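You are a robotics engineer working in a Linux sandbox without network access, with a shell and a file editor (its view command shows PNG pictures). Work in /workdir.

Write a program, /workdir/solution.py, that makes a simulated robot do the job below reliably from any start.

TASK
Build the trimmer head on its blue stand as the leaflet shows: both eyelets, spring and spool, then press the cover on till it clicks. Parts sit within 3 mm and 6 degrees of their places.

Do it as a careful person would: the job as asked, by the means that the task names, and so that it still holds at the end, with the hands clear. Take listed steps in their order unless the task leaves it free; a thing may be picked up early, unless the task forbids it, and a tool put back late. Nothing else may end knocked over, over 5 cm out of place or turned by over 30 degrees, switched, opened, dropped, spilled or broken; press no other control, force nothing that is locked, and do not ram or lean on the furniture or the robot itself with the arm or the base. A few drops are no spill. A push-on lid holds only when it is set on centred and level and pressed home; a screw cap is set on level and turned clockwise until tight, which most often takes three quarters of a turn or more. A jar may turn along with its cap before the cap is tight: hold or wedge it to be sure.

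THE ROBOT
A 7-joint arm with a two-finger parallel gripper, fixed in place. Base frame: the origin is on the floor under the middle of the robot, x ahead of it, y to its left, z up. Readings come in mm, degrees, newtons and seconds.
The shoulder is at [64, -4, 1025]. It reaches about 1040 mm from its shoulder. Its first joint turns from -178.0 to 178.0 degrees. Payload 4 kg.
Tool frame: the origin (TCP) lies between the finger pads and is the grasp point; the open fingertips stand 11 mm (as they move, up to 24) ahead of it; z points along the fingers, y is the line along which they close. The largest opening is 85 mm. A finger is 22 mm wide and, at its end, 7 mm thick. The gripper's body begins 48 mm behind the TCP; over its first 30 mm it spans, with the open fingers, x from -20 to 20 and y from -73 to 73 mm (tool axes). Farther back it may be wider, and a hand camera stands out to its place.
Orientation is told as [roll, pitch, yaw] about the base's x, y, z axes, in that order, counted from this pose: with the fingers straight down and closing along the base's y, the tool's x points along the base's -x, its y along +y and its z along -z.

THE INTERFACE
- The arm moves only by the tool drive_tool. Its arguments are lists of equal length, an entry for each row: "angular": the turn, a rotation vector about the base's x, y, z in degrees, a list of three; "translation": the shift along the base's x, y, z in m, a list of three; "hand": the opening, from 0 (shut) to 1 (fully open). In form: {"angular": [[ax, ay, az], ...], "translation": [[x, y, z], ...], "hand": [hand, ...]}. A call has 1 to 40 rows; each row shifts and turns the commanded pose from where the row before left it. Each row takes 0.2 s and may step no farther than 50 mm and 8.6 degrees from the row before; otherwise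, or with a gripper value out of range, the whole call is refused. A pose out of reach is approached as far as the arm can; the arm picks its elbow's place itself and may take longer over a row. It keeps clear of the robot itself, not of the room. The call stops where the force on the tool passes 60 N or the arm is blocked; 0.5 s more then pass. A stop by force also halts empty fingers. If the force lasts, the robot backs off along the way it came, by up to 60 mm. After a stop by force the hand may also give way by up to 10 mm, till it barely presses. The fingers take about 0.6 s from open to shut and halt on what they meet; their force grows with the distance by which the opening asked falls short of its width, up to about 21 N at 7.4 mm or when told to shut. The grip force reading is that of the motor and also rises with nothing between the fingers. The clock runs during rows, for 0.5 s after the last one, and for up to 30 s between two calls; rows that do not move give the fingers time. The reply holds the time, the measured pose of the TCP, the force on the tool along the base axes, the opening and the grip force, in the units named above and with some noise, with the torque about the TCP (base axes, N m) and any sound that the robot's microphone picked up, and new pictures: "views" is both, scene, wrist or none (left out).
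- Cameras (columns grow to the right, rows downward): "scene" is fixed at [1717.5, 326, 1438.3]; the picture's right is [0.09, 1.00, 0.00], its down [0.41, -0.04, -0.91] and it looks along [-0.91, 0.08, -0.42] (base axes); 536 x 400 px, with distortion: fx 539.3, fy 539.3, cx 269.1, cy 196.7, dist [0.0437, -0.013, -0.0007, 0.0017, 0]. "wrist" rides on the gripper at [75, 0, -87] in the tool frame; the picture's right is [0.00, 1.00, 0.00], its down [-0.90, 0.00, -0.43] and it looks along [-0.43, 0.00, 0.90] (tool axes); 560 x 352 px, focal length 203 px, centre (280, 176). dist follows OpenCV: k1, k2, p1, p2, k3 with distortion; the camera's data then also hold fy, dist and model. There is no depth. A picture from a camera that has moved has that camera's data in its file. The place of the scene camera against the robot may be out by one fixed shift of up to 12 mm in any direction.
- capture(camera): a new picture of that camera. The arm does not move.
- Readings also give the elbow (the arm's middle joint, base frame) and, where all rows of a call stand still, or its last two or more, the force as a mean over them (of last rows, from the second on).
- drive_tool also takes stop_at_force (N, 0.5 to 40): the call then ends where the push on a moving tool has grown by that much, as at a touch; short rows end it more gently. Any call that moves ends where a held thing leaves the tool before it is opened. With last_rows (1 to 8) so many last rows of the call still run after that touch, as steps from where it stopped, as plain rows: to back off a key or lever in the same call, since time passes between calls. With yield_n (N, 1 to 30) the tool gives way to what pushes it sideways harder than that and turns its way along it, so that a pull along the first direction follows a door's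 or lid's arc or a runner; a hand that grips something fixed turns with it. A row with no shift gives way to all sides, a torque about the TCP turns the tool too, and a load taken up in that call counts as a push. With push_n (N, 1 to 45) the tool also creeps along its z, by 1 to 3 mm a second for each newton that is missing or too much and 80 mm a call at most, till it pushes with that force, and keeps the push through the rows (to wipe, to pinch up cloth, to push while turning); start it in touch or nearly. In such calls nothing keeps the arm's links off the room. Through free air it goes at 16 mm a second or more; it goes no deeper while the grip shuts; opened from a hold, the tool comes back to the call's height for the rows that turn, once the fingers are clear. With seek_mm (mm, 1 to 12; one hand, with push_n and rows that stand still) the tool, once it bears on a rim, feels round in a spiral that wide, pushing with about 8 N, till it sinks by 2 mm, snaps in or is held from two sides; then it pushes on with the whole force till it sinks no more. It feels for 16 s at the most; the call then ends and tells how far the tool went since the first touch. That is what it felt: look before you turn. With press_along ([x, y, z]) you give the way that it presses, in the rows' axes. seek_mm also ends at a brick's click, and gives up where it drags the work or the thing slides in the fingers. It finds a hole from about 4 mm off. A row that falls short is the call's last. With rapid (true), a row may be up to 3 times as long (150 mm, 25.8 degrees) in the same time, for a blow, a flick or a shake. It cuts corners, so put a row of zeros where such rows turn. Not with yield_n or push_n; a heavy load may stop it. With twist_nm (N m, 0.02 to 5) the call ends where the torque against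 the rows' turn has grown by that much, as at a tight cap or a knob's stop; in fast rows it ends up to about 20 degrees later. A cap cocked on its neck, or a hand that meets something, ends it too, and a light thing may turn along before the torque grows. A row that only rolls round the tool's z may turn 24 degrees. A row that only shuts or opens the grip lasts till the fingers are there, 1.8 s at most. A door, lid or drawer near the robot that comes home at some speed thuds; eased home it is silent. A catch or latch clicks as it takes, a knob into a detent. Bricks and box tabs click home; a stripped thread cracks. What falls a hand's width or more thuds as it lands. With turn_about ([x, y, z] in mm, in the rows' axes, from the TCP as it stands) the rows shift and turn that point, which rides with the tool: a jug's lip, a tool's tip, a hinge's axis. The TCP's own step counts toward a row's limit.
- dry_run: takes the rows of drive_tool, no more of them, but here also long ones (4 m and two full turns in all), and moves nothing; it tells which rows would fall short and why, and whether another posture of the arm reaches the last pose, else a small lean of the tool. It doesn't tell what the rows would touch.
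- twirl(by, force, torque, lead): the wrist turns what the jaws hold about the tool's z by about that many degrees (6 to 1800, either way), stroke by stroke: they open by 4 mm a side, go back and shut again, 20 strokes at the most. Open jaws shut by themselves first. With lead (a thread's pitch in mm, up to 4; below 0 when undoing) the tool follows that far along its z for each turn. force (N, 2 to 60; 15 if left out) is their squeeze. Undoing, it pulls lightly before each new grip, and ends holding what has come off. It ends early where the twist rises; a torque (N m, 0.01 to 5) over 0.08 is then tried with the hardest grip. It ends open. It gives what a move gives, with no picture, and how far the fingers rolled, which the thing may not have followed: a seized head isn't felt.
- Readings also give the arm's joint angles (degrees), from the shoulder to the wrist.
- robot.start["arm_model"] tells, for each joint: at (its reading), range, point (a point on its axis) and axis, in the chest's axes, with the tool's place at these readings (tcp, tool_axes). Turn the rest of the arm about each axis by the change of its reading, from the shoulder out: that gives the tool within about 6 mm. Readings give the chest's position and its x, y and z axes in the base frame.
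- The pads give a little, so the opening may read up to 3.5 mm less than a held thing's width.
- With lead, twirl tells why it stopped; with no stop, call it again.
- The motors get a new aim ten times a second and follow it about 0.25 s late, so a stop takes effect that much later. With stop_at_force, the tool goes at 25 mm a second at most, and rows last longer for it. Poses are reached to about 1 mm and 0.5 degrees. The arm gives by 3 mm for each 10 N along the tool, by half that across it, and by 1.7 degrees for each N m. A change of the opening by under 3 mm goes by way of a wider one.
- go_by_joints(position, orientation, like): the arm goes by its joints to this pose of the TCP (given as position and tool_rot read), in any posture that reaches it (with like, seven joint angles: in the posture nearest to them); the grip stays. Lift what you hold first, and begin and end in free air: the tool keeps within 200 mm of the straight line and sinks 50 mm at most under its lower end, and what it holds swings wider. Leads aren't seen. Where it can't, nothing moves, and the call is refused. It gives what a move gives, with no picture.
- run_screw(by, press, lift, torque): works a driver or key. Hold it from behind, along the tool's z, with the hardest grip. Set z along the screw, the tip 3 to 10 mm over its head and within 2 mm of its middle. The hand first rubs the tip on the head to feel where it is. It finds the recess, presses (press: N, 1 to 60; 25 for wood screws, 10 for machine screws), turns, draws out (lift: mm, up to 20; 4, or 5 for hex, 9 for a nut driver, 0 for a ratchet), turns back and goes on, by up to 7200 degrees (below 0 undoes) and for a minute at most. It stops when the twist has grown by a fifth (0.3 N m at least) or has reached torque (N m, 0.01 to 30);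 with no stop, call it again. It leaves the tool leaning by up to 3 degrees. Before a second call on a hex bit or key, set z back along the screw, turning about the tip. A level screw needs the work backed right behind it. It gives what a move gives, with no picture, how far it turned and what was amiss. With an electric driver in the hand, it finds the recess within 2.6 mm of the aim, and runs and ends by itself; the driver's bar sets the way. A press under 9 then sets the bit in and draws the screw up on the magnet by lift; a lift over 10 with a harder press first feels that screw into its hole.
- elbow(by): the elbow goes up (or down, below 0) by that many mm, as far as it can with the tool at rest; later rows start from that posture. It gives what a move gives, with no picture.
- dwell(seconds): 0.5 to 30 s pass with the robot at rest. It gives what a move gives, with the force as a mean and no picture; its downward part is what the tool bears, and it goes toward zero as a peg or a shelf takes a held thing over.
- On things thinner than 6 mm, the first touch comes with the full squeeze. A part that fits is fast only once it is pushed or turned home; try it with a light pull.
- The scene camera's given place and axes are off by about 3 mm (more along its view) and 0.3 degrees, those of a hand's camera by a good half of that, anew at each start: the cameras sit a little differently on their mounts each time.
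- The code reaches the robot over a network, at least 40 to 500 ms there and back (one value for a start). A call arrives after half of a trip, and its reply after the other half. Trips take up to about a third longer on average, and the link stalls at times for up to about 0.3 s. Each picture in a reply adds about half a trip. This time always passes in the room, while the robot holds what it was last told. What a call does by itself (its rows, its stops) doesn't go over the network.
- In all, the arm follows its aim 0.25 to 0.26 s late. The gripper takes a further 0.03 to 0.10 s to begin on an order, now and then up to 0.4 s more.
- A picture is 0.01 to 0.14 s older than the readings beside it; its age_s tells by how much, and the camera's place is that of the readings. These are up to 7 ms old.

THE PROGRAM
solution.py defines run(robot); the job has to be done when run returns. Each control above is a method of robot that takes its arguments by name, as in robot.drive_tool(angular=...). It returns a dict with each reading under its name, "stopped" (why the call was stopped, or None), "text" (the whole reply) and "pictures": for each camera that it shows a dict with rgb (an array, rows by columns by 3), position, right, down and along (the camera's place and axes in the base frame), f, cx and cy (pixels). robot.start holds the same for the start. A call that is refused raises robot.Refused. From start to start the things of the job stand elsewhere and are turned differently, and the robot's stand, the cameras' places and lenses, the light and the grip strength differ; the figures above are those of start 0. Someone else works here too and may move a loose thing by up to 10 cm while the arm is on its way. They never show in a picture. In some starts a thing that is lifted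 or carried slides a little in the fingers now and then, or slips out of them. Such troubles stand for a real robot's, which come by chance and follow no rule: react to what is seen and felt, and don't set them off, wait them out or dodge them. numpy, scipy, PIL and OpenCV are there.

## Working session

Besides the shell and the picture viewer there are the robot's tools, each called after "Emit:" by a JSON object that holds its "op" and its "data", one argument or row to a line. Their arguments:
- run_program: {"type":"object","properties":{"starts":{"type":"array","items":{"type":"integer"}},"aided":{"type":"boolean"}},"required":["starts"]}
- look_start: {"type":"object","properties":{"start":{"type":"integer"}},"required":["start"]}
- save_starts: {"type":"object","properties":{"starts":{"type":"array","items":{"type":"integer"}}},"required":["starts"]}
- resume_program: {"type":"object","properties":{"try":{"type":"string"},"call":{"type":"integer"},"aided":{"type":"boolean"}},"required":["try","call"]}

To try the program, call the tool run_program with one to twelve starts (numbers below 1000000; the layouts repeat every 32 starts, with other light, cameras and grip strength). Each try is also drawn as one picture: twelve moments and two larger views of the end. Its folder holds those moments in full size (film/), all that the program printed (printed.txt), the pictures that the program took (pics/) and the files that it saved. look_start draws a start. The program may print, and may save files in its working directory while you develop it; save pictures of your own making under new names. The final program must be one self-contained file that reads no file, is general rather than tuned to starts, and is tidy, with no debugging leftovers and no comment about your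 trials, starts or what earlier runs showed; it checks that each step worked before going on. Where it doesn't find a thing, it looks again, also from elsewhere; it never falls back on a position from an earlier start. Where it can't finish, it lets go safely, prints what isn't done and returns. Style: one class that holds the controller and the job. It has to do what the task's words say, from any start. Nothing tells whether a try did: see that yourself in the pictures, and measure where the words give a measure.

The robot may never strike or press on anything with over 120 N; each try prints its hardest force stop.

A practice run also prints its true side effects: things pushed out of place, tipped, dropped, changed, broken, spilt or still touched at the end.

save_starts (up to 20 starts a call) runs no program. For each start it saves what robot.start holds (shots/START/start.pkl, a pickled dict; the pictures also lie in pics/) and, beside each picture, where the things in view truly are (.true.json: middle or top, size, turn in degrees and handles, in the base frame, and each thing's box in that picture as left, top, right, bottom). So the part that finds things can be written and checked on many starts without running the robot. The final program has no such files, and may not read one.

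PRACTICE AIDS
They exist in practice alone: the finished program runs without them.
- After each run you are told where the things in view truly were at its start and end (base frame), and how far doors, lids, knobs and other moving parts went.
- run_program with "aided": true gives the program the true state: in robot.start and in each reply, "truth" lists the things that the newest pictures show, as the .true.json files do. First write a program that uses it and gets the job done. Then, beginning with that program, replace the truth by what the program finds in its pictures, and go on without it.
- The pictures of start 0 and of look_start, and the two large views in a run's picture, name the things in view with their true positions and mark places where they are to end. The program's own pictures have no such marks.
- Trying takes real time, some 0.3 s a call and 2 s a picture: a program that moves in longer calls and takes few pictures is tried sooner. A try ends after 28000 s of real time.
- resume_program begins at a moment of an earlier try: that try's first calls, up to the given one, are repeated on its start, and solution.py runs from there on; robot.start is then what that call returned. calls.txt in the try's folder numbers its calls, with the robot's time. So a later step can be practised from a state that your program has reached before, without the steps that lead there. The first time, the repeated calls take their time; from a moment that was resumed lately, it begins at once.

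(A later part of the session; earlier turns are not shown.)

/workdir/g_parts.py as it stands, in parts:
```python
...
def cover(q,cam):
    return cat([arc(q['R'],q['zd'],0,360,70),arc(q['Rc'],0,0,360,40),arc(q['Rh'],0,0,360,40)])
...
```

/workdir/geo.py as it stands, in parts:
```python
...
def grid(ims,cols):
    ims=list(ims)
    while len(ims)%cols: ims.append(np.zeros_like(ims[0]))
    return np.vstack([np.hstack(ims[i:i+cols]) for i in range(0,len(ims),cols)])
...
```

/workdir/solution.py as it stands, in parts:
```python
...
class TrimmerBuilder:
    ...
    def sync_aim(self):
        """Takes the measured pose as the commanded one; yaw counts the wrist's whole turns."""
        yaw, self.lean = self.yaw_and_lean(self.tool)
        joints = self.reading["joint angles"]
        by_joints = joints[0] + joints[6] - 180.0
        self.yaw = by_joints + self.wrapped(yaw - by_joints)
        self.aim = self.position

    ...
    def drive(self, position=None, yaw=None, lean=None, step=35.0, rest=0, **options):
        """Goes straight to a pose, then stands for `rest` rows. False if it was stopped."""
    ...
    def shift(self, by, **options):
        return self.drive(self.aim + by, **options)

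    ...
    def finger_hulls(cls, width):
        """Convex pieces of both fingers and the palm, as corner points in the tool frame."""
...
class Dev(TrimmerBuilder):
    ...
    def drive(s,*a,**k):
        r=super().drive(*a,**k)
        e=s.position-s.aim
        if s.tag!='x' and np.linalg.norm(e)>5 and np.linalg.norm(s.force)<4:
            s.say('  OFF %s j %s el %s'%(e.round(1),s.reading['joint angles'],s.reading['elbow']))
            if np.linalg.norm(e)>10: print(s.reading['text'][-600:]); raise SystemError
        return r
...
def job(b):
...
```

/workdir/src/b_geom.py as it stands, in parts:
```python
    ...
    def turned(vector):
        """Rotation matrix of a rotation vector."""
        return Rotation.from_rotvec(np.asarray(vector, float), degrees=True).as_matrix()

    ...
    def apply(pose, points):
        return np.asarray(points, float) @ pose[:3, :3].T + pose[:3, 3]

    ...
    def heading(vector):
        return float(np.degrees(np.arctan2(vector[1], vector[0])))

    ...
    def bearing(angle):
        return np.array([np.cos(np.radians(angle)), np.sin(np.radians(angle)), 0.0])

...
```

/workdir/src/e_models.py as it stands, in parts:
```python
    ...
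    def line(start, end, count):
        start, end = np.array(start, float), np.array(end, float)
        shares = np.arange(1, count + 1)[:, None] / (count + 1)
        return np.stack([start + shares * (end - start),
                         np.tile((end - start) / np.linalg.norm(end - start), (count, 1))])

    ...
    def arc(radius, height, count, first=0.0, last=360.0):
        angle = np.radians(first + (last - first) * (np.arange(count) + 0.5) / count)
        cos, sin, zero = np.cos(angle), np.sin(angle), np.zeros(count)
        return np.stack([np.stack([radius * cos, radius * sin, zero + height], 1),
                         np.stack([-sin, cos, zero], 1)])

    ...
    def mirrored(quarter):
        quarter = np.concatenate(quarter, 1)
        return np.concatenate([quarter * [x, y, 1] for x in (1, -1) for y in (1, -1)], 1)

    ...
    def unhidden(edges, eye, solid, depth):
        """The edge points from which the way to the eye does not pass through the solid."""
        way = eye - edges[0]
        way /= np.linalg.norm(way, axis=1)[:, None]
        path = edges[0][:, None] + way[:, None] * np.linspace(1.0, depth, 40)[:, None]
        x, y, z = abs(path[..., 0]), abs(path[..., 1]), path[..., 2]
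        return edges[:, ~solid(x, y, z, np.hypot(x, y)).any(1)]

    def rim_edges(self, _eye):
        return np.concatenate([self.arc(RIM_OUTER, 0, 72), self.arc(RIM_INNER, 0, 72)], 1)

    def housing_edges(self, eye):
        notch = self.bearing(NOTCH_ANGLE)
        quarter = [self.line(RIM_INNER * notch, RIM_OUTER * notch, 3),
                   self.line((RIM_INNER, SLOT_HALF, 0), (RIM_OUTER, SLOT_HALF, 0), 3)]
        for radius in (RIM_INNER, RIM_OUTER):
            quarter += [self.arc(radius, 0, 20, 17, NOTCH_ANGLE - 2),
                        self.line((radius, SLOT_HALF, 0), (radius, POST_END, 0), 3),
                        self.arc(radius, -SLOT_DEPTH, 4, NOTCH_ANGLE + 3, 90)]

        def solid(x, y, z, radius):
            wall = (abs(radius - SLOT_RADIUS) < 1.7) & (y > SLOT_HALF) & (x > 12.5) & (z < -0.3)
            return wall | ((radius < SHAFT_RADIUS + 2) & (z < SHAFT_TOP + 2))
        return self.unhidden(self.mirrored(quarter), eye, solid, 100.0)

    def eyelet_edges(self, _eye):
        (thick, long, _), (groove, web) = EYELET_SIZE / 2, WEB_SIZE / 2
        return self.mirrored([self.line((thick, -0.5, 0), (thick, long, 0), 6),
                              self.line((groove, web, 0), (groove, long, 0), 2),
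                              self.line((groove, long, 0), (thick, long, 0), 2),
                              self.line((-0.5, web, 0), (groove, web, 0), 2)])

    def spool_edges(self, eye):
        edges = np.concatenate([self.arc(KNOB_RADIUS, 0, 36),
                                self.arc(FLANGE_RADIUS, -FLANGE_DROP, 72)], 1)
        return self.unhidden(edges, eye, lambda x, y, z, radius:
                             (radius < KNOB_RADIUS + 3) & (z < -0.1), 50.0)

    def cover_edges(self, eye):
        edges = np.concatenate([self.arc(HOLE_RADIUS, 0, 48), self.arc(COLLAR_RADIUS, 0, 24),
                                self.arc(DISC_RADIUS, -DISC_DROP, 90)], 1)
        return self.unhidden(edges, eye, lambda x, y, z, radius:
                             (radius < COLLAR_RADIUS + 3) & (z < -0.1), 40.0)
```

View /workdir/v/a.png

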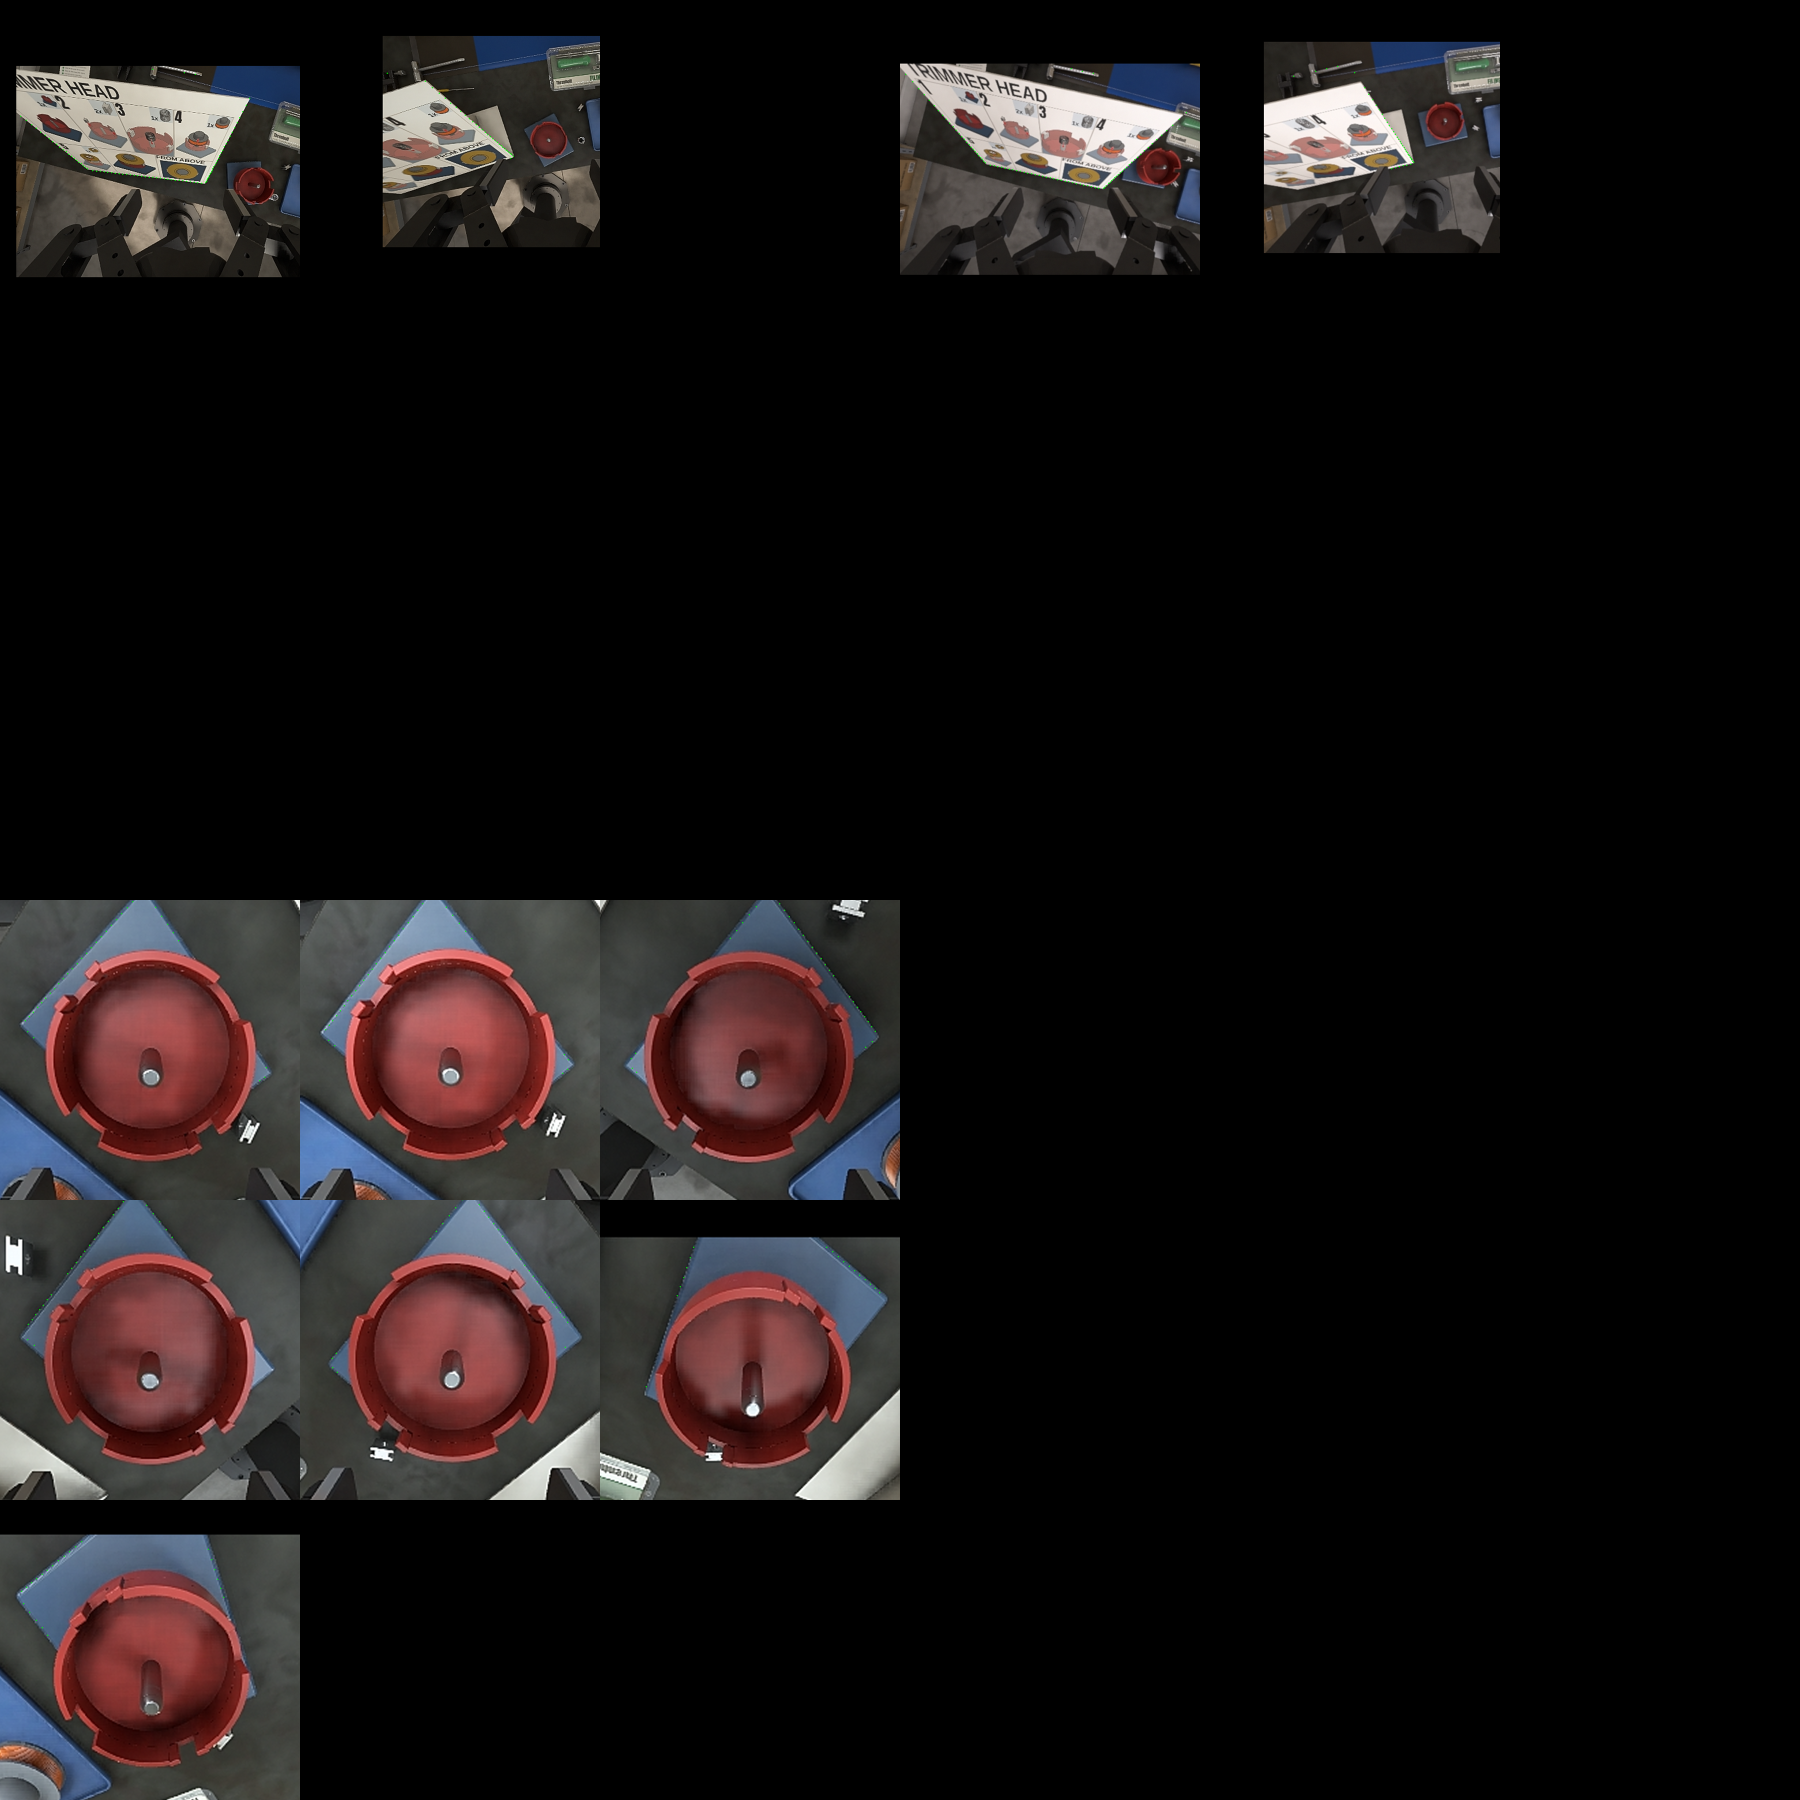

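```bash
cd /workdir && mkdir -p old && cp -r src old/src1 && cat > src/a_head.py <<'E'
"""Builds the trimmer head on its stand: both eyelets, spring, spool, then the cover.

Lengths are in mm and angles in degrees; a pose is a 4 x 4 matrix in the base frame.
Things are found by laying edge models over pictures from the wrist camera.
"""
from itertools import product
from types import SimpleNamespace

import cv2
import numpy as np
from scipy.spatial.transform import Rotation

UP = np.array([0.0, 0.0, 1.0])

# The arm and its hand.
HAND_DOWN = np.diag([-1.0, 1.0, -1.0])
CAMERA_IN_TOOL = np.array([75.0, 0.0, -87.0])
CAMERA_PITCH, FULL_OPENING, PAD_HALF = 25.5, 85.0, 11.0
UPPER_ARM, FOREARM, HAND_LENGTH, WRIST_REACH = 420.8, 314.4, 309.5, 729.0

# Housing: origin in the middle of its rim, eyelet slots on x, cover notches on y.
RIM_HEIGHT, RIM_INNER, RIM_OUTER, HOUSING_DEPTH = 82.0, 50.0, 54.0, 37.0
SLOT_HALF, SLOT_DEPTH, POST_END, NOTCH_ANGLE = 6.6, 18.0, 13.0, 76.4
SLOT_RADIUS, SHAFT_RADIUS, SHAFT_TOP = 52.0, 6.0, 11.0
BASE_SIZE = np.array([150.0, 120.0, 10.0])

# The loose parts have their origin in the middle of their top.
EYELET_SIZE, WEB_SIZE = np.array([10.0, 20.0, 18.0]), np.array([5.0, 12.0])
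SPRING_RADIUS, SPRING_BORE, SPRING_HEIGHT = 10.7, 8.5, 22.0
KNOB_RADIUS, FLANGE_RADIUS, FLANGE_DROP, SPOOL_HEIGHT = 20.0, 42.0, 28.4, 61.0
HOLE_RADIUS, COLLAR_RADIUS, DISC_RADIUS, DISC_DROP = 22.9, 28.0, 55.1, 17.8
COVER_HEIGHT, TAB_RADIUS, TAB_HALF = 36.0, 54.0, 11

# The leaflet leans back from its foot, which lies along its x.
BOARD_HALF, BOARD_HEIGHT, BOARD_LEAN, BOARD_DEPTH = 210.0, 265.0, 153.0, 193.0


class TrimmerBuilder:
    """Holds the arm's controller, the vision and the job."""

    def __init__(self, robot):
        self.robot = robot
        self.reading = robot.start
        joints = np.array(robot.start["arm_model"]["point"])
        self.shoulder = robot.start["chest position"] + np.append(joints[0, :2], joints[1, 2])
        self.opening = FULL_OPENING
        self.camera_fix = np.zeros(6)
        self.sync_aim()
        self.home = self.azimuth(self.position)
        self.bench = self.board = self.held = None
        self.views = []

        def part(name, edges, tint, radius, height, **more):
            return SimpleNamespace(name=name, edges=edges, tint=tint, radius=radius,
                                   height=height, pose=None, **more)
        self.housing = part("housing", self.housing_edges, "red", RIM_OUTER, RIM_HEIGHT,
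                            yaws=range(0, 180, 6), tilts=0)
        self.eyelet = part("eyelet", self.eyelet_edges, "pale", 11.2, EYELET_SIZE[2],
                           yaws=range(0, 180, 12), tilts=0)
        self.spring = part("spring", self.spring_edges, "pale", SPRING_RADIUS, SPRING_HEIGHT,
                           yaws=[0], tilts=0)
        self.spool = part("spool", self.spool_edges, "pale", FLANGE_RADIUS, SPOOL_HEIGHT,
                          yaws=[0], tilts=3)
        self.cover = part("cover", self.cover_edges, "yellow", DISC_RADIUS, COVER_HEIGHT,
                          yaws=[0], tilts=6)
E
cat >> src/b_geom.py <<'E'

    @staticmethod
    def lattice(half, step, heights=(0.0,)):
        """Points of a square grid round the origin."""
        ticks = np.arange(-(half // step), half // step + 1) * float(step)
        return np.stack(np.meshgrid(ticks, ticks, heights, indexing="ij"), -1).reshape(-1, 3)

    def azimuth(self, point):
        return self.heading(point - self.shoulder)
E
python - <<'E'
import re
s=open('/workdir/src/e_models.py').read()
a=s.index('    def rim_edges'); b=s.index('    def spool_edges')
s=s[:a]+'''    def housing_edges(self, eye):
        notch = self.bearing(NOTCH_ANGLE)
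        long, wide, base = BASE_SIZE / [2, 2, 1] - UP * RIM_HEIGHT
        quarter = [self.line(RIM_INNER * notch, RIM_OUTER * notch, 3),
                   self.line((RIM_INNER, SLOT_HALF, 0), (RIM_OUTER, SLOT_HALF, 0), 3),
                   self.line((long, 0, base), (long, wide, base), 6),
                   self.line((0, wide, base), (long, wide, base), 7)]
        for radius in (RIM_INNER, RIM_OUTER):
            quarter += [self.arc(radius, 0, 16, 17, NOTCH_ANGLE - 2),
                        self.line((radius, SLOT_HALF, 0), (radius, POST_END, 0), 2),
                        self.arc(radius, -SLOT_DEPTH, 3, NOTCH_ANGLE + 3, 90)]

        def solid(x, y, z, radius):
            wall = (abs(radius - SLOT_RADIUS) < 1.7) & (y > SLOT_HALF) & (x > 12.5) & (z < -0.3)
            bowl = (radius < RIM_OUTER + 2) & (abs(z + 30) < 11)
            return wall | bowl | ((radius < SHAFT_RADIUS + 2) & (z < SHAFT_TOP + 2))
        return self.unhidden(self.mirrored(quarter), eye, solid, 100.0)

    def eyelet_edges(self, eye):
        (thick, long, _), (groove, web) = EYELET_SIZE / 2, WEB_SIZE / 2
        quarter = []
        for z in (0, -EYELET_SIZE[2]):
            quarter += [self.line((thick, -0.5, z), (thick, long, z), 3 if z else 6),
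                        self.line((groove, web, z), (groove, long, z), 1 if z else 2),
                        self.line((groove, long, z), (thick, long, z), 1 if z else 2),
                        self.line((-0.5, web, z), (groove, web, z), 1 if z else 2)]
        quarter.append(self.line((thick, long, 0), (thick, long, -EYELET_SIZE[2]), 3))

        def solid(x, y, z, _radius):
            body = (x < thick) & (y < long) & (z < 0) & (z > -EYELET_SIZE[2])
            return body & ((x > groove) | (y < web))
        return self.unhidden(self.mirrored(quarter), eye, solid, 20.0)

    def spring_edges(self, eye):
        edges = np.concatenate([self.arc(SPRING_RADIUS, 0, 36),
                                self.arc(SPRING_RADIUS, -SPRING_HEIGHT, 18),
                                self.arc(SPRING_BORE, -SPRING_HEIGHT, 12)], 1)
        return self.unhidden(edges, eye, lambda x, y, z, radius: (z < 0)
                             & (radius < SPRING_RADIUS) & (radius > SPRING_BORE), 25.0)

'''+s[b:]+'''
    def board_edges(self, _eye):
        foot, top = np.array([BOARD_HALF, 0, 0]), np.array([BOARD_HALF, BOARD_LEAN, BOARD_HEIGHT])
        corners = [foot, top, top * [-1, 1, 1], -foot]
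        return np.concatenate([self.line(corners[k - 1], corners[k], 25) for k in range(4)], 1)
'''
open('/workdir/src/e_models.py','w').write(s)
E
cat > src/d_vision.py <<'E'

    # -------------------------------------------------------------- pictures

    def snap(self):
        """A wrist picture of the resting arm."""
        self.drive(rest=2, views="wrist")
        return self.view_of(self.reading["pictures"]["wrist"], self.tool, self.width)

    def view_of(self, picture, tool, width):
        axes = np.stack([picture["right"], picture["down"], picture["along"]], 1)
        image = cv2.GaussianBlur(picture["rgb"].astype(np.float32), (0, 0), 0.6)
        view = SimpleNamespace(
            image=image, tints=self.tints_of(image), grain=self.grain_of(image),
            camera=self.pose(picture["position"], axes=Rotation.from_matrix(axes).as_matrix()),
            focal=picture["f"], centre=np.array([picture["cx"], picture["cy"]]) - 0.5,
            clear=np.zeros(image.shape[:2], np.uint8))
        view.clear[2:300, 2:-2] = 1
        for corners in self.finger_hulls(width):
            view = self.without(view, self.apply(tool, corners))
        return view

    def without(self, view, corners):
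        """The view, with the convex body that has these corners masked out."""
        hull = cv2.convexHull(np.round(self.project(view, corners)).astype(np.int32))
        clear = cv2.fillConvexPoly(view.clear.copy(), hull, 0)
        return SimpleNamespace(**{**vars(view), "clear": cv2.polylines(clear, [hull], True, 0, 2)})

    @staticmethod
    def tints_of(image):
        """How red, yellow, blue and pale each pixel is, from 0 to 1."""
        red, green, blue = np.moveaxis(image, 2, 0)
        level = image.max(2) + 15
        tints = {"red": (red - np.maximum(green, blue)) / level * 4 - 0.6,
                 "yellow": (np.minimum(red, green) - blue) / level * 4 - 0.4,
                 "blue": (blue - red) / level * 4 - 0.2,
                 "pale": image.min(2) / 255}
        return {name: np.clip(tint, 0, 1) for name, tint in tints.items()}

    @staticmethod
    def grain_of(image):
        """Direction of the edges at each pixel, as a doubled-angle vector of length 0 to 1."""
        across, down = (cv2.Scharr(image, -1, *order) / 32 for order in ((1, 0), (0, 1)))
        parts = [across ** 2 - down ** 2, 2 * across * down, across ** 2 + down ** 2]
        tensor = cv2.GaussianBlur(np.stack([part.sum(2) for part in parts], 2), (0, 0), 0.6)
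        return tensor[..., :2] / (tensor[..., 2:] + 60)

    def camera_of(self, view, fix=None):
        fix = self.camera_fix if fix is None else fix
        return view.camera @ self.pose(fix[:3], axes=self.turned(fix[3:]))

    def project(self, view, points, fix=None):
        camera = self.camera_of(view, fix)
        local = (np.asarray(points, float) - camera[:3, 3]) @ camera[:3, :3]
        return view.centre + view.focal * local[..., :2] / np.maximum(local[..., 2:], 1.0)

    @staticmethod
    def sample(image, pixels, mode=cv2.INTER_LINEAR):
        flat = pixels.reshape(-1, 2).astype(np.float32)
        sheet = np.pad(flat, ((0, 256 - len(flat) % 256), (0, 0))).reshape(-1, 256, 2)
        values = cv2.remap(image, sheet, None, mode).reshape(-1, *image.shape[2:])
        return values[:len(flat)].reshape(pixels.shape[:-1] + image.shape[2:])

    def in_clear(self, view, pixels):
        return self.sample(view.clear, pixels, cv2.INTER_NEAREST) > 0

    def tint_at(self, views, tint, points):
        """Mean tint of points over the views that show them, and how many do."""
        total, count = 0.0, 0
        for view in views:
            pixels = self.project(view, points)
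            seen = self.in_clear(view, pixels)
            total, count = total + seen * self.sample(view.tints[tint], pixels), count + seen
        return total / np.maximum(count, 1), count

    # -------------------------------------------------------- laying models

    def outline(self, model, pose, view):
        """A model's visible edge points, their pixels and the edges' normals there."""
        points, tangents = model(self.apply(np.linalg.inv(pose), self.camera_of(view)[:3, 3]))
        pixels = self.project(view, self.apply(pose, points))
        along = self.project(view, self.apply(pose, points + 0.1 * tangents)) - pixels
        normals = along[:, ::-1] * [-1, 1] / (np.linalg.norm(along, axis=1)[:, None] + 1e-9)
        return points, pixels, normals

    def search(self, model, poses, shifts, views):
        """Tries each pose at each shift. Gives the best and how well its edges' directions fit."""
        best = None, -1.0
        for pose in poses:
            total, count, most = np.zeros(len(shifts)), 0, 20
            for view in views:
                points, pixels, normals = self.outline(model, pose, view)
                most = max(most, len(points) // 2)
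                if self.in_clear(view, pixels).any():
                    pixels = self.project(view, self.apply(pose, points) + shifts[:, None])
                    seen = self.in_clear(view, pixels)
                    doubled = np.stack([normals ** 2 @ [1, -1], 2 * normals.prod(1)], 1)
                    total += ((self.sample(view.grain, pixels) * doubled).sum(2) * seen).sum(1)
                    count = count + seen.sum(1)
            scores = total / np.maximum(count, most)
            if scores.max() > best[1]:
                best = self.pose(shifts[scores.argmax()]) @ pose, scores.max()
        return best

    def find_edges(self, view, pixels, normals, reach):
        """Offset along each normal of the clearest edge nearby, and its contrast."""
        offsets = np.arange(-reach - 1, reach + 1.01, 0.25)
        across = pixels[:, None] + normals[:, None] * offsets[:, None]
        along = normals[:, None, ::-1] * [0.8, -0.8]
        profile = sum(self.sample(view.image, across + k * along, cv2.INTER_CUBIC)
                      for k in (-1, 0, 1)) / 3
        slope = np.linalg.norm(profile[:, 4:] - profile[:, :-4], axis=2)
        before, middle, after = slope[:, :-2], slope[:, 1:-1], slope[:, 2:]
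        offsets = offsets[3:-3]
        merit = middle * ((middle >= before) & (middle > after)) \
            * np.exp(-0.5 * (offsets / reach) ** 2)
        best = np.arange(len(pixels)), merit.argmax(1)
        bend = before[best] - 2 * middle[best] + after[best] - 1e-6
        fine = 0.125 * np.clip((before[best] - after[best]) / bend, -1, 1)
        return offsets[best[1]] + fine, middle[best] * (merit[best] > 0)

    def match(self, model, pose, view, reach):
        """Pairs the visible edge points of a model with edges in a picture."""
        points, pixels, normals = self.outline(model, pose, view)
        offsets, contrast = self.find_edges(view, pixels, normals, reach)
        seen = self.in_clear(view, pixels)
        return SimpleNamespace(view=view, points=points[seen], normals=normals[seen],
                               pixels=(pixels + normals * offsets[:, None])[seen],
                               offsets=offsets[seen], found=contrast[seen] > 3.0)

    def fit(self, model, pose, views, freedom, reaches=(3, 2, 1.5), calibrate=False):
        """Moves a model's edges onto those in the pictures; may refine the camera's mount too.

        `freedom` is how far the pose may be off along and about its own axes (0: fixed).
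        """
        spread = np.concatenate([freedom, np.array([2, 2, 2, 0.2, 0.2, 0.2]) * calibrate])
        free = np.flatnonzero(spread)
        state = np.concatenate([np.zeros(6), self.camera_fix])

        def moved(state):
            return pose @ self.pose(state[:3], axes=self.turned(state[3:6]))

        def misses(state, matches):
            placed = moved(state)
            return np.concatenate([
                ((self.project(m.view, self.apply(placed, m.points), state[6:]) - m.pixels)
                 * m.normals).sum(1)[m.found] for m in matches])

        for reach in reaches:
            matches = [self.match(model, moved(state), view, reach) for view in views]
            for _ in range(4):
                miss = misses(state, matches)
                slopes = np.stack([(misses(state + 1e-3 * np.eye(12)[k], matches) - miss) / 1e-3
                                   for k in free], 1)
                weighted = slopes.T / (1 + (miss / (0.25 * reach)) ** 2)
                prior = 1.0 / spread[free] ** 2
                state[free] -= np.linalg.solve(weighted @ slopes + np.diag(prior),
                                               weighted @ miss + prior * state[free])
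            self.camera_fix = state[6:].copy()
        return moved(state)

    def support(self, model, pose, views):
        """Share of a model's visible edge points that lie on an edge in the pictures."""
        matches = [self.match(model, pose, view, 2.0) for view in views]
        hits = np.concatenate([m.found & (abs(m.offsets) < 0.8) for m in matches])
        return hits.sum() / max(len(hits), 20)
E
cat > src/f_find.py <<'E'

    # ------------------------------------------------------- finding things

    def blobs(self, part, views, centre, half, count):
        """Points level with `centre` and round it that stand out in the part's tint and size."""
        step = max(2, round(part.radius / 10))
        points = centre + self.lattice(half, step)
        tint, seen = self.tint_at(views, part.tint, points)
        side = round(len(points) ** 0.5)
        tint, seen = (np.float32(layer).reshape(side, side) for layer in (tint, seen > 0))

        def mean(radius):
            disc = cv2.getStructuringElement(cv2.MORPH_ELLIPSE, (round(radius / step) * 2 + 1,) * 2)
            disc = np.float32(disc) / disc.sum()
            return cv2.filter2D(tint, -1, disc) / np.maximum(cv2.filter2D(seen, -1, disc), 0.6)
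        merit = mean(0.9 * part.radius) - mean(2 * part.radius)
        peak = merit == cv2.dilate(merit, np.ones((round(part.radius / step) * 2 + 1,) * 2))
        merit = (merit * peak).ravel()
        return [(points[k], merit[k]) for k in np.argsort(-merit)[:count] if merit[k] > 0.015]

    def find_bench(self, views):
        """Height of the bench, from where the views agree on the red housing."""
        merits = {}
        for height in self.shoulder[2] - np.arange(40, 330, 15):
            centre = self.shoulder * [1, 1, 0] + self.bearing(self.home) * 500 + UP * height
            for point, _ in self.blobs(self.housing, views, centre, 600, 2):
                poses = [self.pose(point, yaw) for yaw in range(0, 180, 20)]
                pose, score = self.search(self.housing_edges, poses, self.lattice(9, 3), views)
                merits[score] = pose[2, 3] - RIM_HEIGHT
        if not merits:
            raise RuntimeError("the housing is not in sight")
        self.bench = merits[max(merits)]

    def find_board(self, views):
        """The leaflet: where a board of its size would look palest, then laid on its edges."""
        face = np.array([(x * BOARD_HALF, s * BOARD_LEAN, s * BOARD_HEIGHT)
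                         for x in np.linspace(-0.95, 0.95, 7) for s in np.linspace(0.05, 0.95, 4)])
        feet = self.shoulder * [1, 1, 0] + self.lattice(900, 25, [self.bench])
        guesses = []
        for yaw in range(0, 360, 8):
            near = feet[(feet - self.shoulder) @ self.bearing(yaw + 90) > 250]
            pale, seen = self.tint_at(views, "pale", self.apply(self.pose(UP * 0, yaw), face)
                                      + near[:, None])
            merits = ((pale - 0.45) * seen).sum(1)
            guesses.append((merits.max(), yaw, near[merits.argmax()]))
        poses = [self.pose(foot, yaw + turn) for _, yaw, foot in sorted(guesses, key=lambda g: -g[0])[:3]
                 for turn in range(-6, 7, 2)]
        pose, score = self.search(self.board_edges, poses, self.lattice(45, 3), views)
        if score > 0.3:
            self.board = self.fit(self.board_edges, pose, views, [9, 9, 9, 0, 0, 3], (8, 5, 3, 2))
        return score

    def guesses(self, part, views, centre, half):
        """Poses at which the views may show the part, the likeliest first."""
        small = part.radius < 20
        top = self.bench + part.height + (0 if part is self.housing else 3)
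        level = top - (4 if small else 15)
        shifts = self.lattice(6, 1.5) if small else self.lattice(15, 2.5, (-5, 0, 5, 10))
        found = []
        for point, _ in self.blobs(part, views, np.append(centre[:2], level), half, 30 if small else 6):
            poses = [self.pose(np.append(point[:2], top), yaw) for yaw in part.yaws]
            found.append(self.search(part.edges, poses, shifts, views))
        return sorted(found, key=lambda guess: -guess[1])
E
cat > build.sh <<'E'
#!/bin/sh
cd /workdir; cat src/[a-k]_*.py "$@" > solution.py
E
chmod +x build.sh
cat > off.py <<'E'
import pickle,glob,types,numpy as np,cv2,time
src=''.join(open(f).read() for f in sorted(glob.glob('/workdir/src/[a-k]_*.py')))
exec(compile(src,'core','exec'))
np.set_printoptions(precision=2,suppress=True,linewidth=170)
def mk(s=3):
    r=types.SimpleNamespace(start=pickle.load(open(f'/workdir/shots/{s}/start.pkl','rb'))); return TrimmerBuilder(r)
def load(b,f):
    L=pickle.load(open(f,'rb'))
    for l in L: l['v']=b.view_of(l['pic'],l['tool'],l['w'])
    return L
def draw(b,model,pose,view,half=40,out=400,col=(0,255,0)):
    u,v=b.project(view,pose[:3,3]); s=out/(2*half); M=np.array([[s,0,out/2-u*s],[0,s,out/2-v*s]])
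    im=cv2.warpAffine(np.clip(view.image[...,::-1],0,255).astype('u1'),M,(out,out),flags=cv2.INTER_CUBIC)
    _,px,_=b.outline(model,pose,view)
    for p in px[b.in_clear(view,px)]@M[:,:2].T+M[:,2]: cv2.circle(im,tuple(np.round(p).astype(int).tolist()),1,col,-1)
    return im
E
cat > t.py <<'E'
from off import *
import sys
for s in map(int,sys.argv[1:]):
    b=mk(s); L=load(b,f'runs/010_start{s}/log.pkl'); V=[l['v'] for l in L]
    T=lambda n,R:{tuple(t['centre']):t for l in R for t in l['truth'] if n in t['name']}
    t0=time.time(); b.find_bench(V[:4]); t1=time.time(); sc=b.find_board(V[:4]); t2=time.time()
    t=list(T('leaf',L).values())[0]
    print(s,'bench',b.bench,'%.1f %.1f'%(t1-t0,t2-t1),'board %.2f'%sc,b.apply(b.board,[0,96.5,133])-t['centre'],b.heading(b.board[:3,0])-t['yaw'],b.support(b.board_edges,b.board,V[:4]))
    c=b.shoulder+b.bearing(b.home)*500
    for p,n in((b.housing,'stand'),(b.spool,'spool'),(b.cover,'cover'),(b.eyelet,'eyelet'),(b.spring,'spring')):
        sm=p.radius<20; R=L[4:] if sm else L[:4]; t0=time.time()
        G=b.guesses(p,[l['v'] for l in R],c,600); tt=np.array(list(T(n,R)))
        print('  ',n,'%.1fs'%(time.time()-t0),' '.join('%.2f%s'%(sc,'*' if np.linalg.norm(tt[:,:2]-P[:2,3],axis=1).min()<7 else '') for P,sc in G[:8]))
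E
(python t.py 1 3 4 5 6 7 > o1 2>&1 & python t.py 8 10 11 12 13 15 > o2 2>&1; wait); cat o1 o2
```

```text
Traceback (most recent call last):
  File "/workdir/t.py", line 4, in <module>
    b=mk(s); L=load(b,f'runs/010_start{s}/log.pkl'); V=[l['v'] for l in L]
               ~~~~^^^^^^^^^^^^^^^^^^^^^^^^^^^^^^^^
  File "/workdir/off.py", line 9, in load
    for l in L: l['v']=b.view_of(l['pic'],l['tool'],l['w'])
                       ~~~~~~~~~^^^^^^^^^^^^^^^^^^^^^^^^^^^
  File "core", line 211, in view_of
AttributeError: 'TrimmerBuilder' object has no attribute 'finger_hulls'
Traceback (most recent call last):
  File "/workdir/t.py", line 4, in <module>
    b=mk(s); L=load(b,f'runs/010_start{s}/log.pkl'); V=[l['v'] for l in L]
               ~~~~^^^^^^^^^^^^^^^^^^^^^^^^^^^^^^^^
  File "/workdir/off.py", line 9, in load
    for l in L: l['v']=b.view_of(l['pic'],l['tool'],l['w'])
                       ~~~~~~~~~^^^^^^^^^^^^^^^^^^^^^^^^^^^
  File "core", line 211, in view_of
AttributeError: 'TrimmerBuilder' object has no attribute 'finger_hulls'
```

```bash
cd /workdir && cat > src/g_plan.py <<'E'

    # ---------------------------------------------------- room for the hand

    @staticmethod
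    def tip_reach(width):
        """How far the fingertips stand ahead of the TCP at this opening."""
        return -32.0 + np.sqrt(57.1 ** 2 - (min(width, FULL_OPENING) / 2 - 4.9) ** 2)

    @classmethod
    def finger_hulls(cls, width):
        """Convex pieces of both fingers and the palm, as corner points in the tool frame."""
        tip, face = cls.tip_reach(width), width / 2
        pad = [(11, face, tip), (11, face + 7.5, tip), (11, face, tip - 38),
               (11, face + 14, tip - 38)]
        knuckle = [(14, face, tip - 36), (14, face + 15, tip - 36), (14, face + 33, tip - 48),
                   (14, face, tip - 60)]
        link = [(14, face + 33, tip - 48), (20, face + 2, tip - 44), (14, 65 + face / 8, -66),
                (20, 5, -66)]
        palm = [(20, 0, -47), (20, 30, -47), (37, 0, -68), (37, 30, -68)]
        return [np.array([(x * front, y * side, z) for x, y, z in piece for front in (1, -1)])
                for piece in (pad, knuckle, link, palm) for side in (1, -1)]
E
(python t.py 1 3 4 5 6 7 > o1 2>&1 & python t.py 8 10 11 12 13 15 > o2 2>&1; wait); cat o1 o2
```

```text
1 bench 797.8 8.4 2.3 board 0.51 [ 23.59  77.01 -11.55] -1.1404399927168356 0.5104166666666666
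   stand 16.0s 0.73* 0.25 0.24 0.24 0.21 0.16
   spool 0.4s 0.43 0.41 0.26 0.17 0.17 0.12
   cover 0.4s 0.82* 0.31 0.22 0.22 0.17 0.14
   eyelet 5.0s 0.57 0.46 0.44* 0.44 0.42 0.42 0.41* 0.40
   spring 1.4s 0.40 0.36 0.35 0.29 0.25 0.25 0.24 0.24
3 bench 797.9000000000001 6.7 2.4 board 0.40 [68.85 56.29 -2.01] -23.20883345862326 0.27205882352941174
   stand 16.5s 0.73* 0.20 0.18 0.16 0.16 0.13
   spool 0.2s 0.47 0.19 0.18 0.16 0.13 0.12
   cover 0.2s 0.91* 0.25 0.24 0.16 0.15 0.14
   eyelet 6.4s 0.58* 0.53 0.53 0.51* 0.45 0.39 0.38 0.38
   spring 0.6s 0.48 0.46 0.44 0.41 0.30 0.27 0.27 0.24
4 bench 797.7 7.2 2.3 board 0.39 [-48.19 136.12   9.27] 0.3517707511058461 0.49074074074074076
   stand 15.3s 0.64* 0.21 0.20 0.19 0.16 0.13
   spool 0.2s 0.36 0.34 0.30 0.28 0.15 0.15
   cover 0.2s 0.84* 0.25 0.17 0.14 0.12 0.09
   eyelet 6.6s 0.51 0.50 0.45 0.44 0.44 0.44 0.43 0.39
   spring 1.6s 0.50 0.46 0.27 0.27 0.26 0.25 0.24 0.24
5 bench 797.8 8.5 3.0 board 0.36 [33.6  79.57 -0.06] -0.5531135358418879 0.525974025974026
   stand 16.1s 0.65* 0.22 0.19 0.16 0.14 0.12
   spool 0.2s 0.26 0.21 0.15 0.14 0.11 0.07
   cover 0.2s 0.81* 0.25 0.24 0.23 0.21 0.14
   eyelet 7.2s 0.53* 0.49 0.45* 0.44 0.44 0.44 0.43 0.41
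   spring 1.0s 0.79* 0.37 0.33 0.32 0.29 0.24 0.23 0.22
6 bench 797.5999999999999 10.1 3.9 board 0.67 [ 1.64 -3.38  5.72] -0.1291471626050793 0.9595959595959596
   stand 17.1s 0.70* 0.22 0.15 0.15 0.13 0.12
   spool 0.2s 0.72* 0.37 0.19 0.14 0.11 0.06
   cover 0.3s 0.32 0.13 0.11 0.09 0.07 0.02
   eyelet 8.2s 0.52* 0.52* 0.51 0.50 0.44 0.43 0.43 0.41
   spring 1.2s 0.63* 0.25 0.23 0.19 0.18 0.17 0.17 0.16
7 bench 797.5999999999999 11.3 3.9 board 0.54 [ 6.34  5.16 -6.47] -3.56908243436569 0.41420118343195267
   stand 14.0s 0.62* 0.21 0.20 0.08
   spool 0.3s 0.47 0.36 0.27 0.17 0.13 0.12
   cover 0.3s 0.82* 0.20 0.20 0.15 0.15 0.06
   eyelet 5.6s 0.50 0.49 0.49 0.49 0.47 0.43 0.42* 0.41
   spring 0.7s 0.47 0.45 0.44 0.42 0.41 0.38 0.37 0.30
8 bench 797.7 7.7 2.5 board 0.54 [-55.16 157.83  -3.04] -1.9958337125029644 0.45569620253164556
   stand 15.8s 0.65* 0.24 0.23 0.21 0.15 0.14
   spool 0.2s 0.25 0.24 0.20 0.18 0.12 0.08
   cover 0.3s 0.90* 0.20 0.18 0.16 0.12 0.10
   eyelet 7.5s 0.48* 0.41 0.39 0.39 0.37 0.37 0.36 0.35
   spring 1.3s 0.46 0.38 0.31 0.30 0.30 0.28 0.28 0.25
10 bench 797.9000000000001 7.3 2.7 board 0.87 [-3.35 -2.05  3.2 ] 0.7147950274427757 0.875
   stand 14.8s 0.68* 0.28 0.24 0.13 0.11 0.08
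   spool 0.4s 0.60 0.42 0.22 0.18 0.16 0.11
   cover 0.4s 0.87* 0.20 0.12 0.09 0.08 0.03
   eyelet 6.5s 0.50* 0.49 0.46 0.45 0.43 0.42 0.41 0.40
   spring 0.6s 0.61* 0.50 0.49 0.40 0.38 0.35 0.31 0.29
11 bench 797.8 7.2 2.0 board 0.39 [22.17 13.2  -2.32] -8.046187929386477 0.32167832167832167
   stand 11.8s 0.71* 0.29 0.27 0.26 0.20 0.16
   spool 0.2s 0.30 0.19 0.16 0.15 0.15 0.13
   cover 0.3s 0.84* 0.24 0.24 0.18 0.13 0.07
   eyelet 6.1s 0.57* 0.52* 0.49 0.45 0.41 0.38 0.37 0.37
   spring 0.8s 0.62* 0.40 0.29 0.28 0.26 0.25 0.24 0.23
12 bench 797.8 9.3 3.0 board 0.46 [36.29 20.11 -1.32] -12.400844131857305 0.352112676056338
   stand 15.6s 0.70* 0.17 0.14 0.13 0.12 0.12
   spool 0.3s 0.32 0.23 0.19 0.17 0.16 0.06
   cover 0.4s 0.92* 0.29 0.25 0.15 0.13 0.09
   eyelet 7.4s 0.51* 0.47 0.46 0.43 0.42 0.39 0.37* 0.37
   spring 0.9s 0.40 0.39 0.34 0.34 0.33 0.33 0.28 0.26
13 bench 797.5999999999999 10.4 3.1 board 0.54 [-68.68  83.56   2.66] -0.49616030353687535 0.6272727272727273
   stand 20.8s 0.70* 0.26 0.19 0.18 0.15 0.12
   spool 0.5s 0.51 0.43 0.38 0.16 0.12 0.09
   cover 0.3s 0.85* 0.22 0.21 0.15 0.12 0.06
   eyelet 5.5s 0.58* 0.53 0.43 0.40 0.38* 0.38 0.37 0.36
   spring 1.2s 0.45 0.39 0.28 0.27 0.22 0.19 0.19 0.19
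Traceback (most recent call last):
  File "/workdir/t.py", line 7, in <module>
    t=list(T('leaf',L).values())[0]
      ~~~~~~~~~~~~~~~~~~~~~~~~~~^^^
IndexError: list index out of range
```

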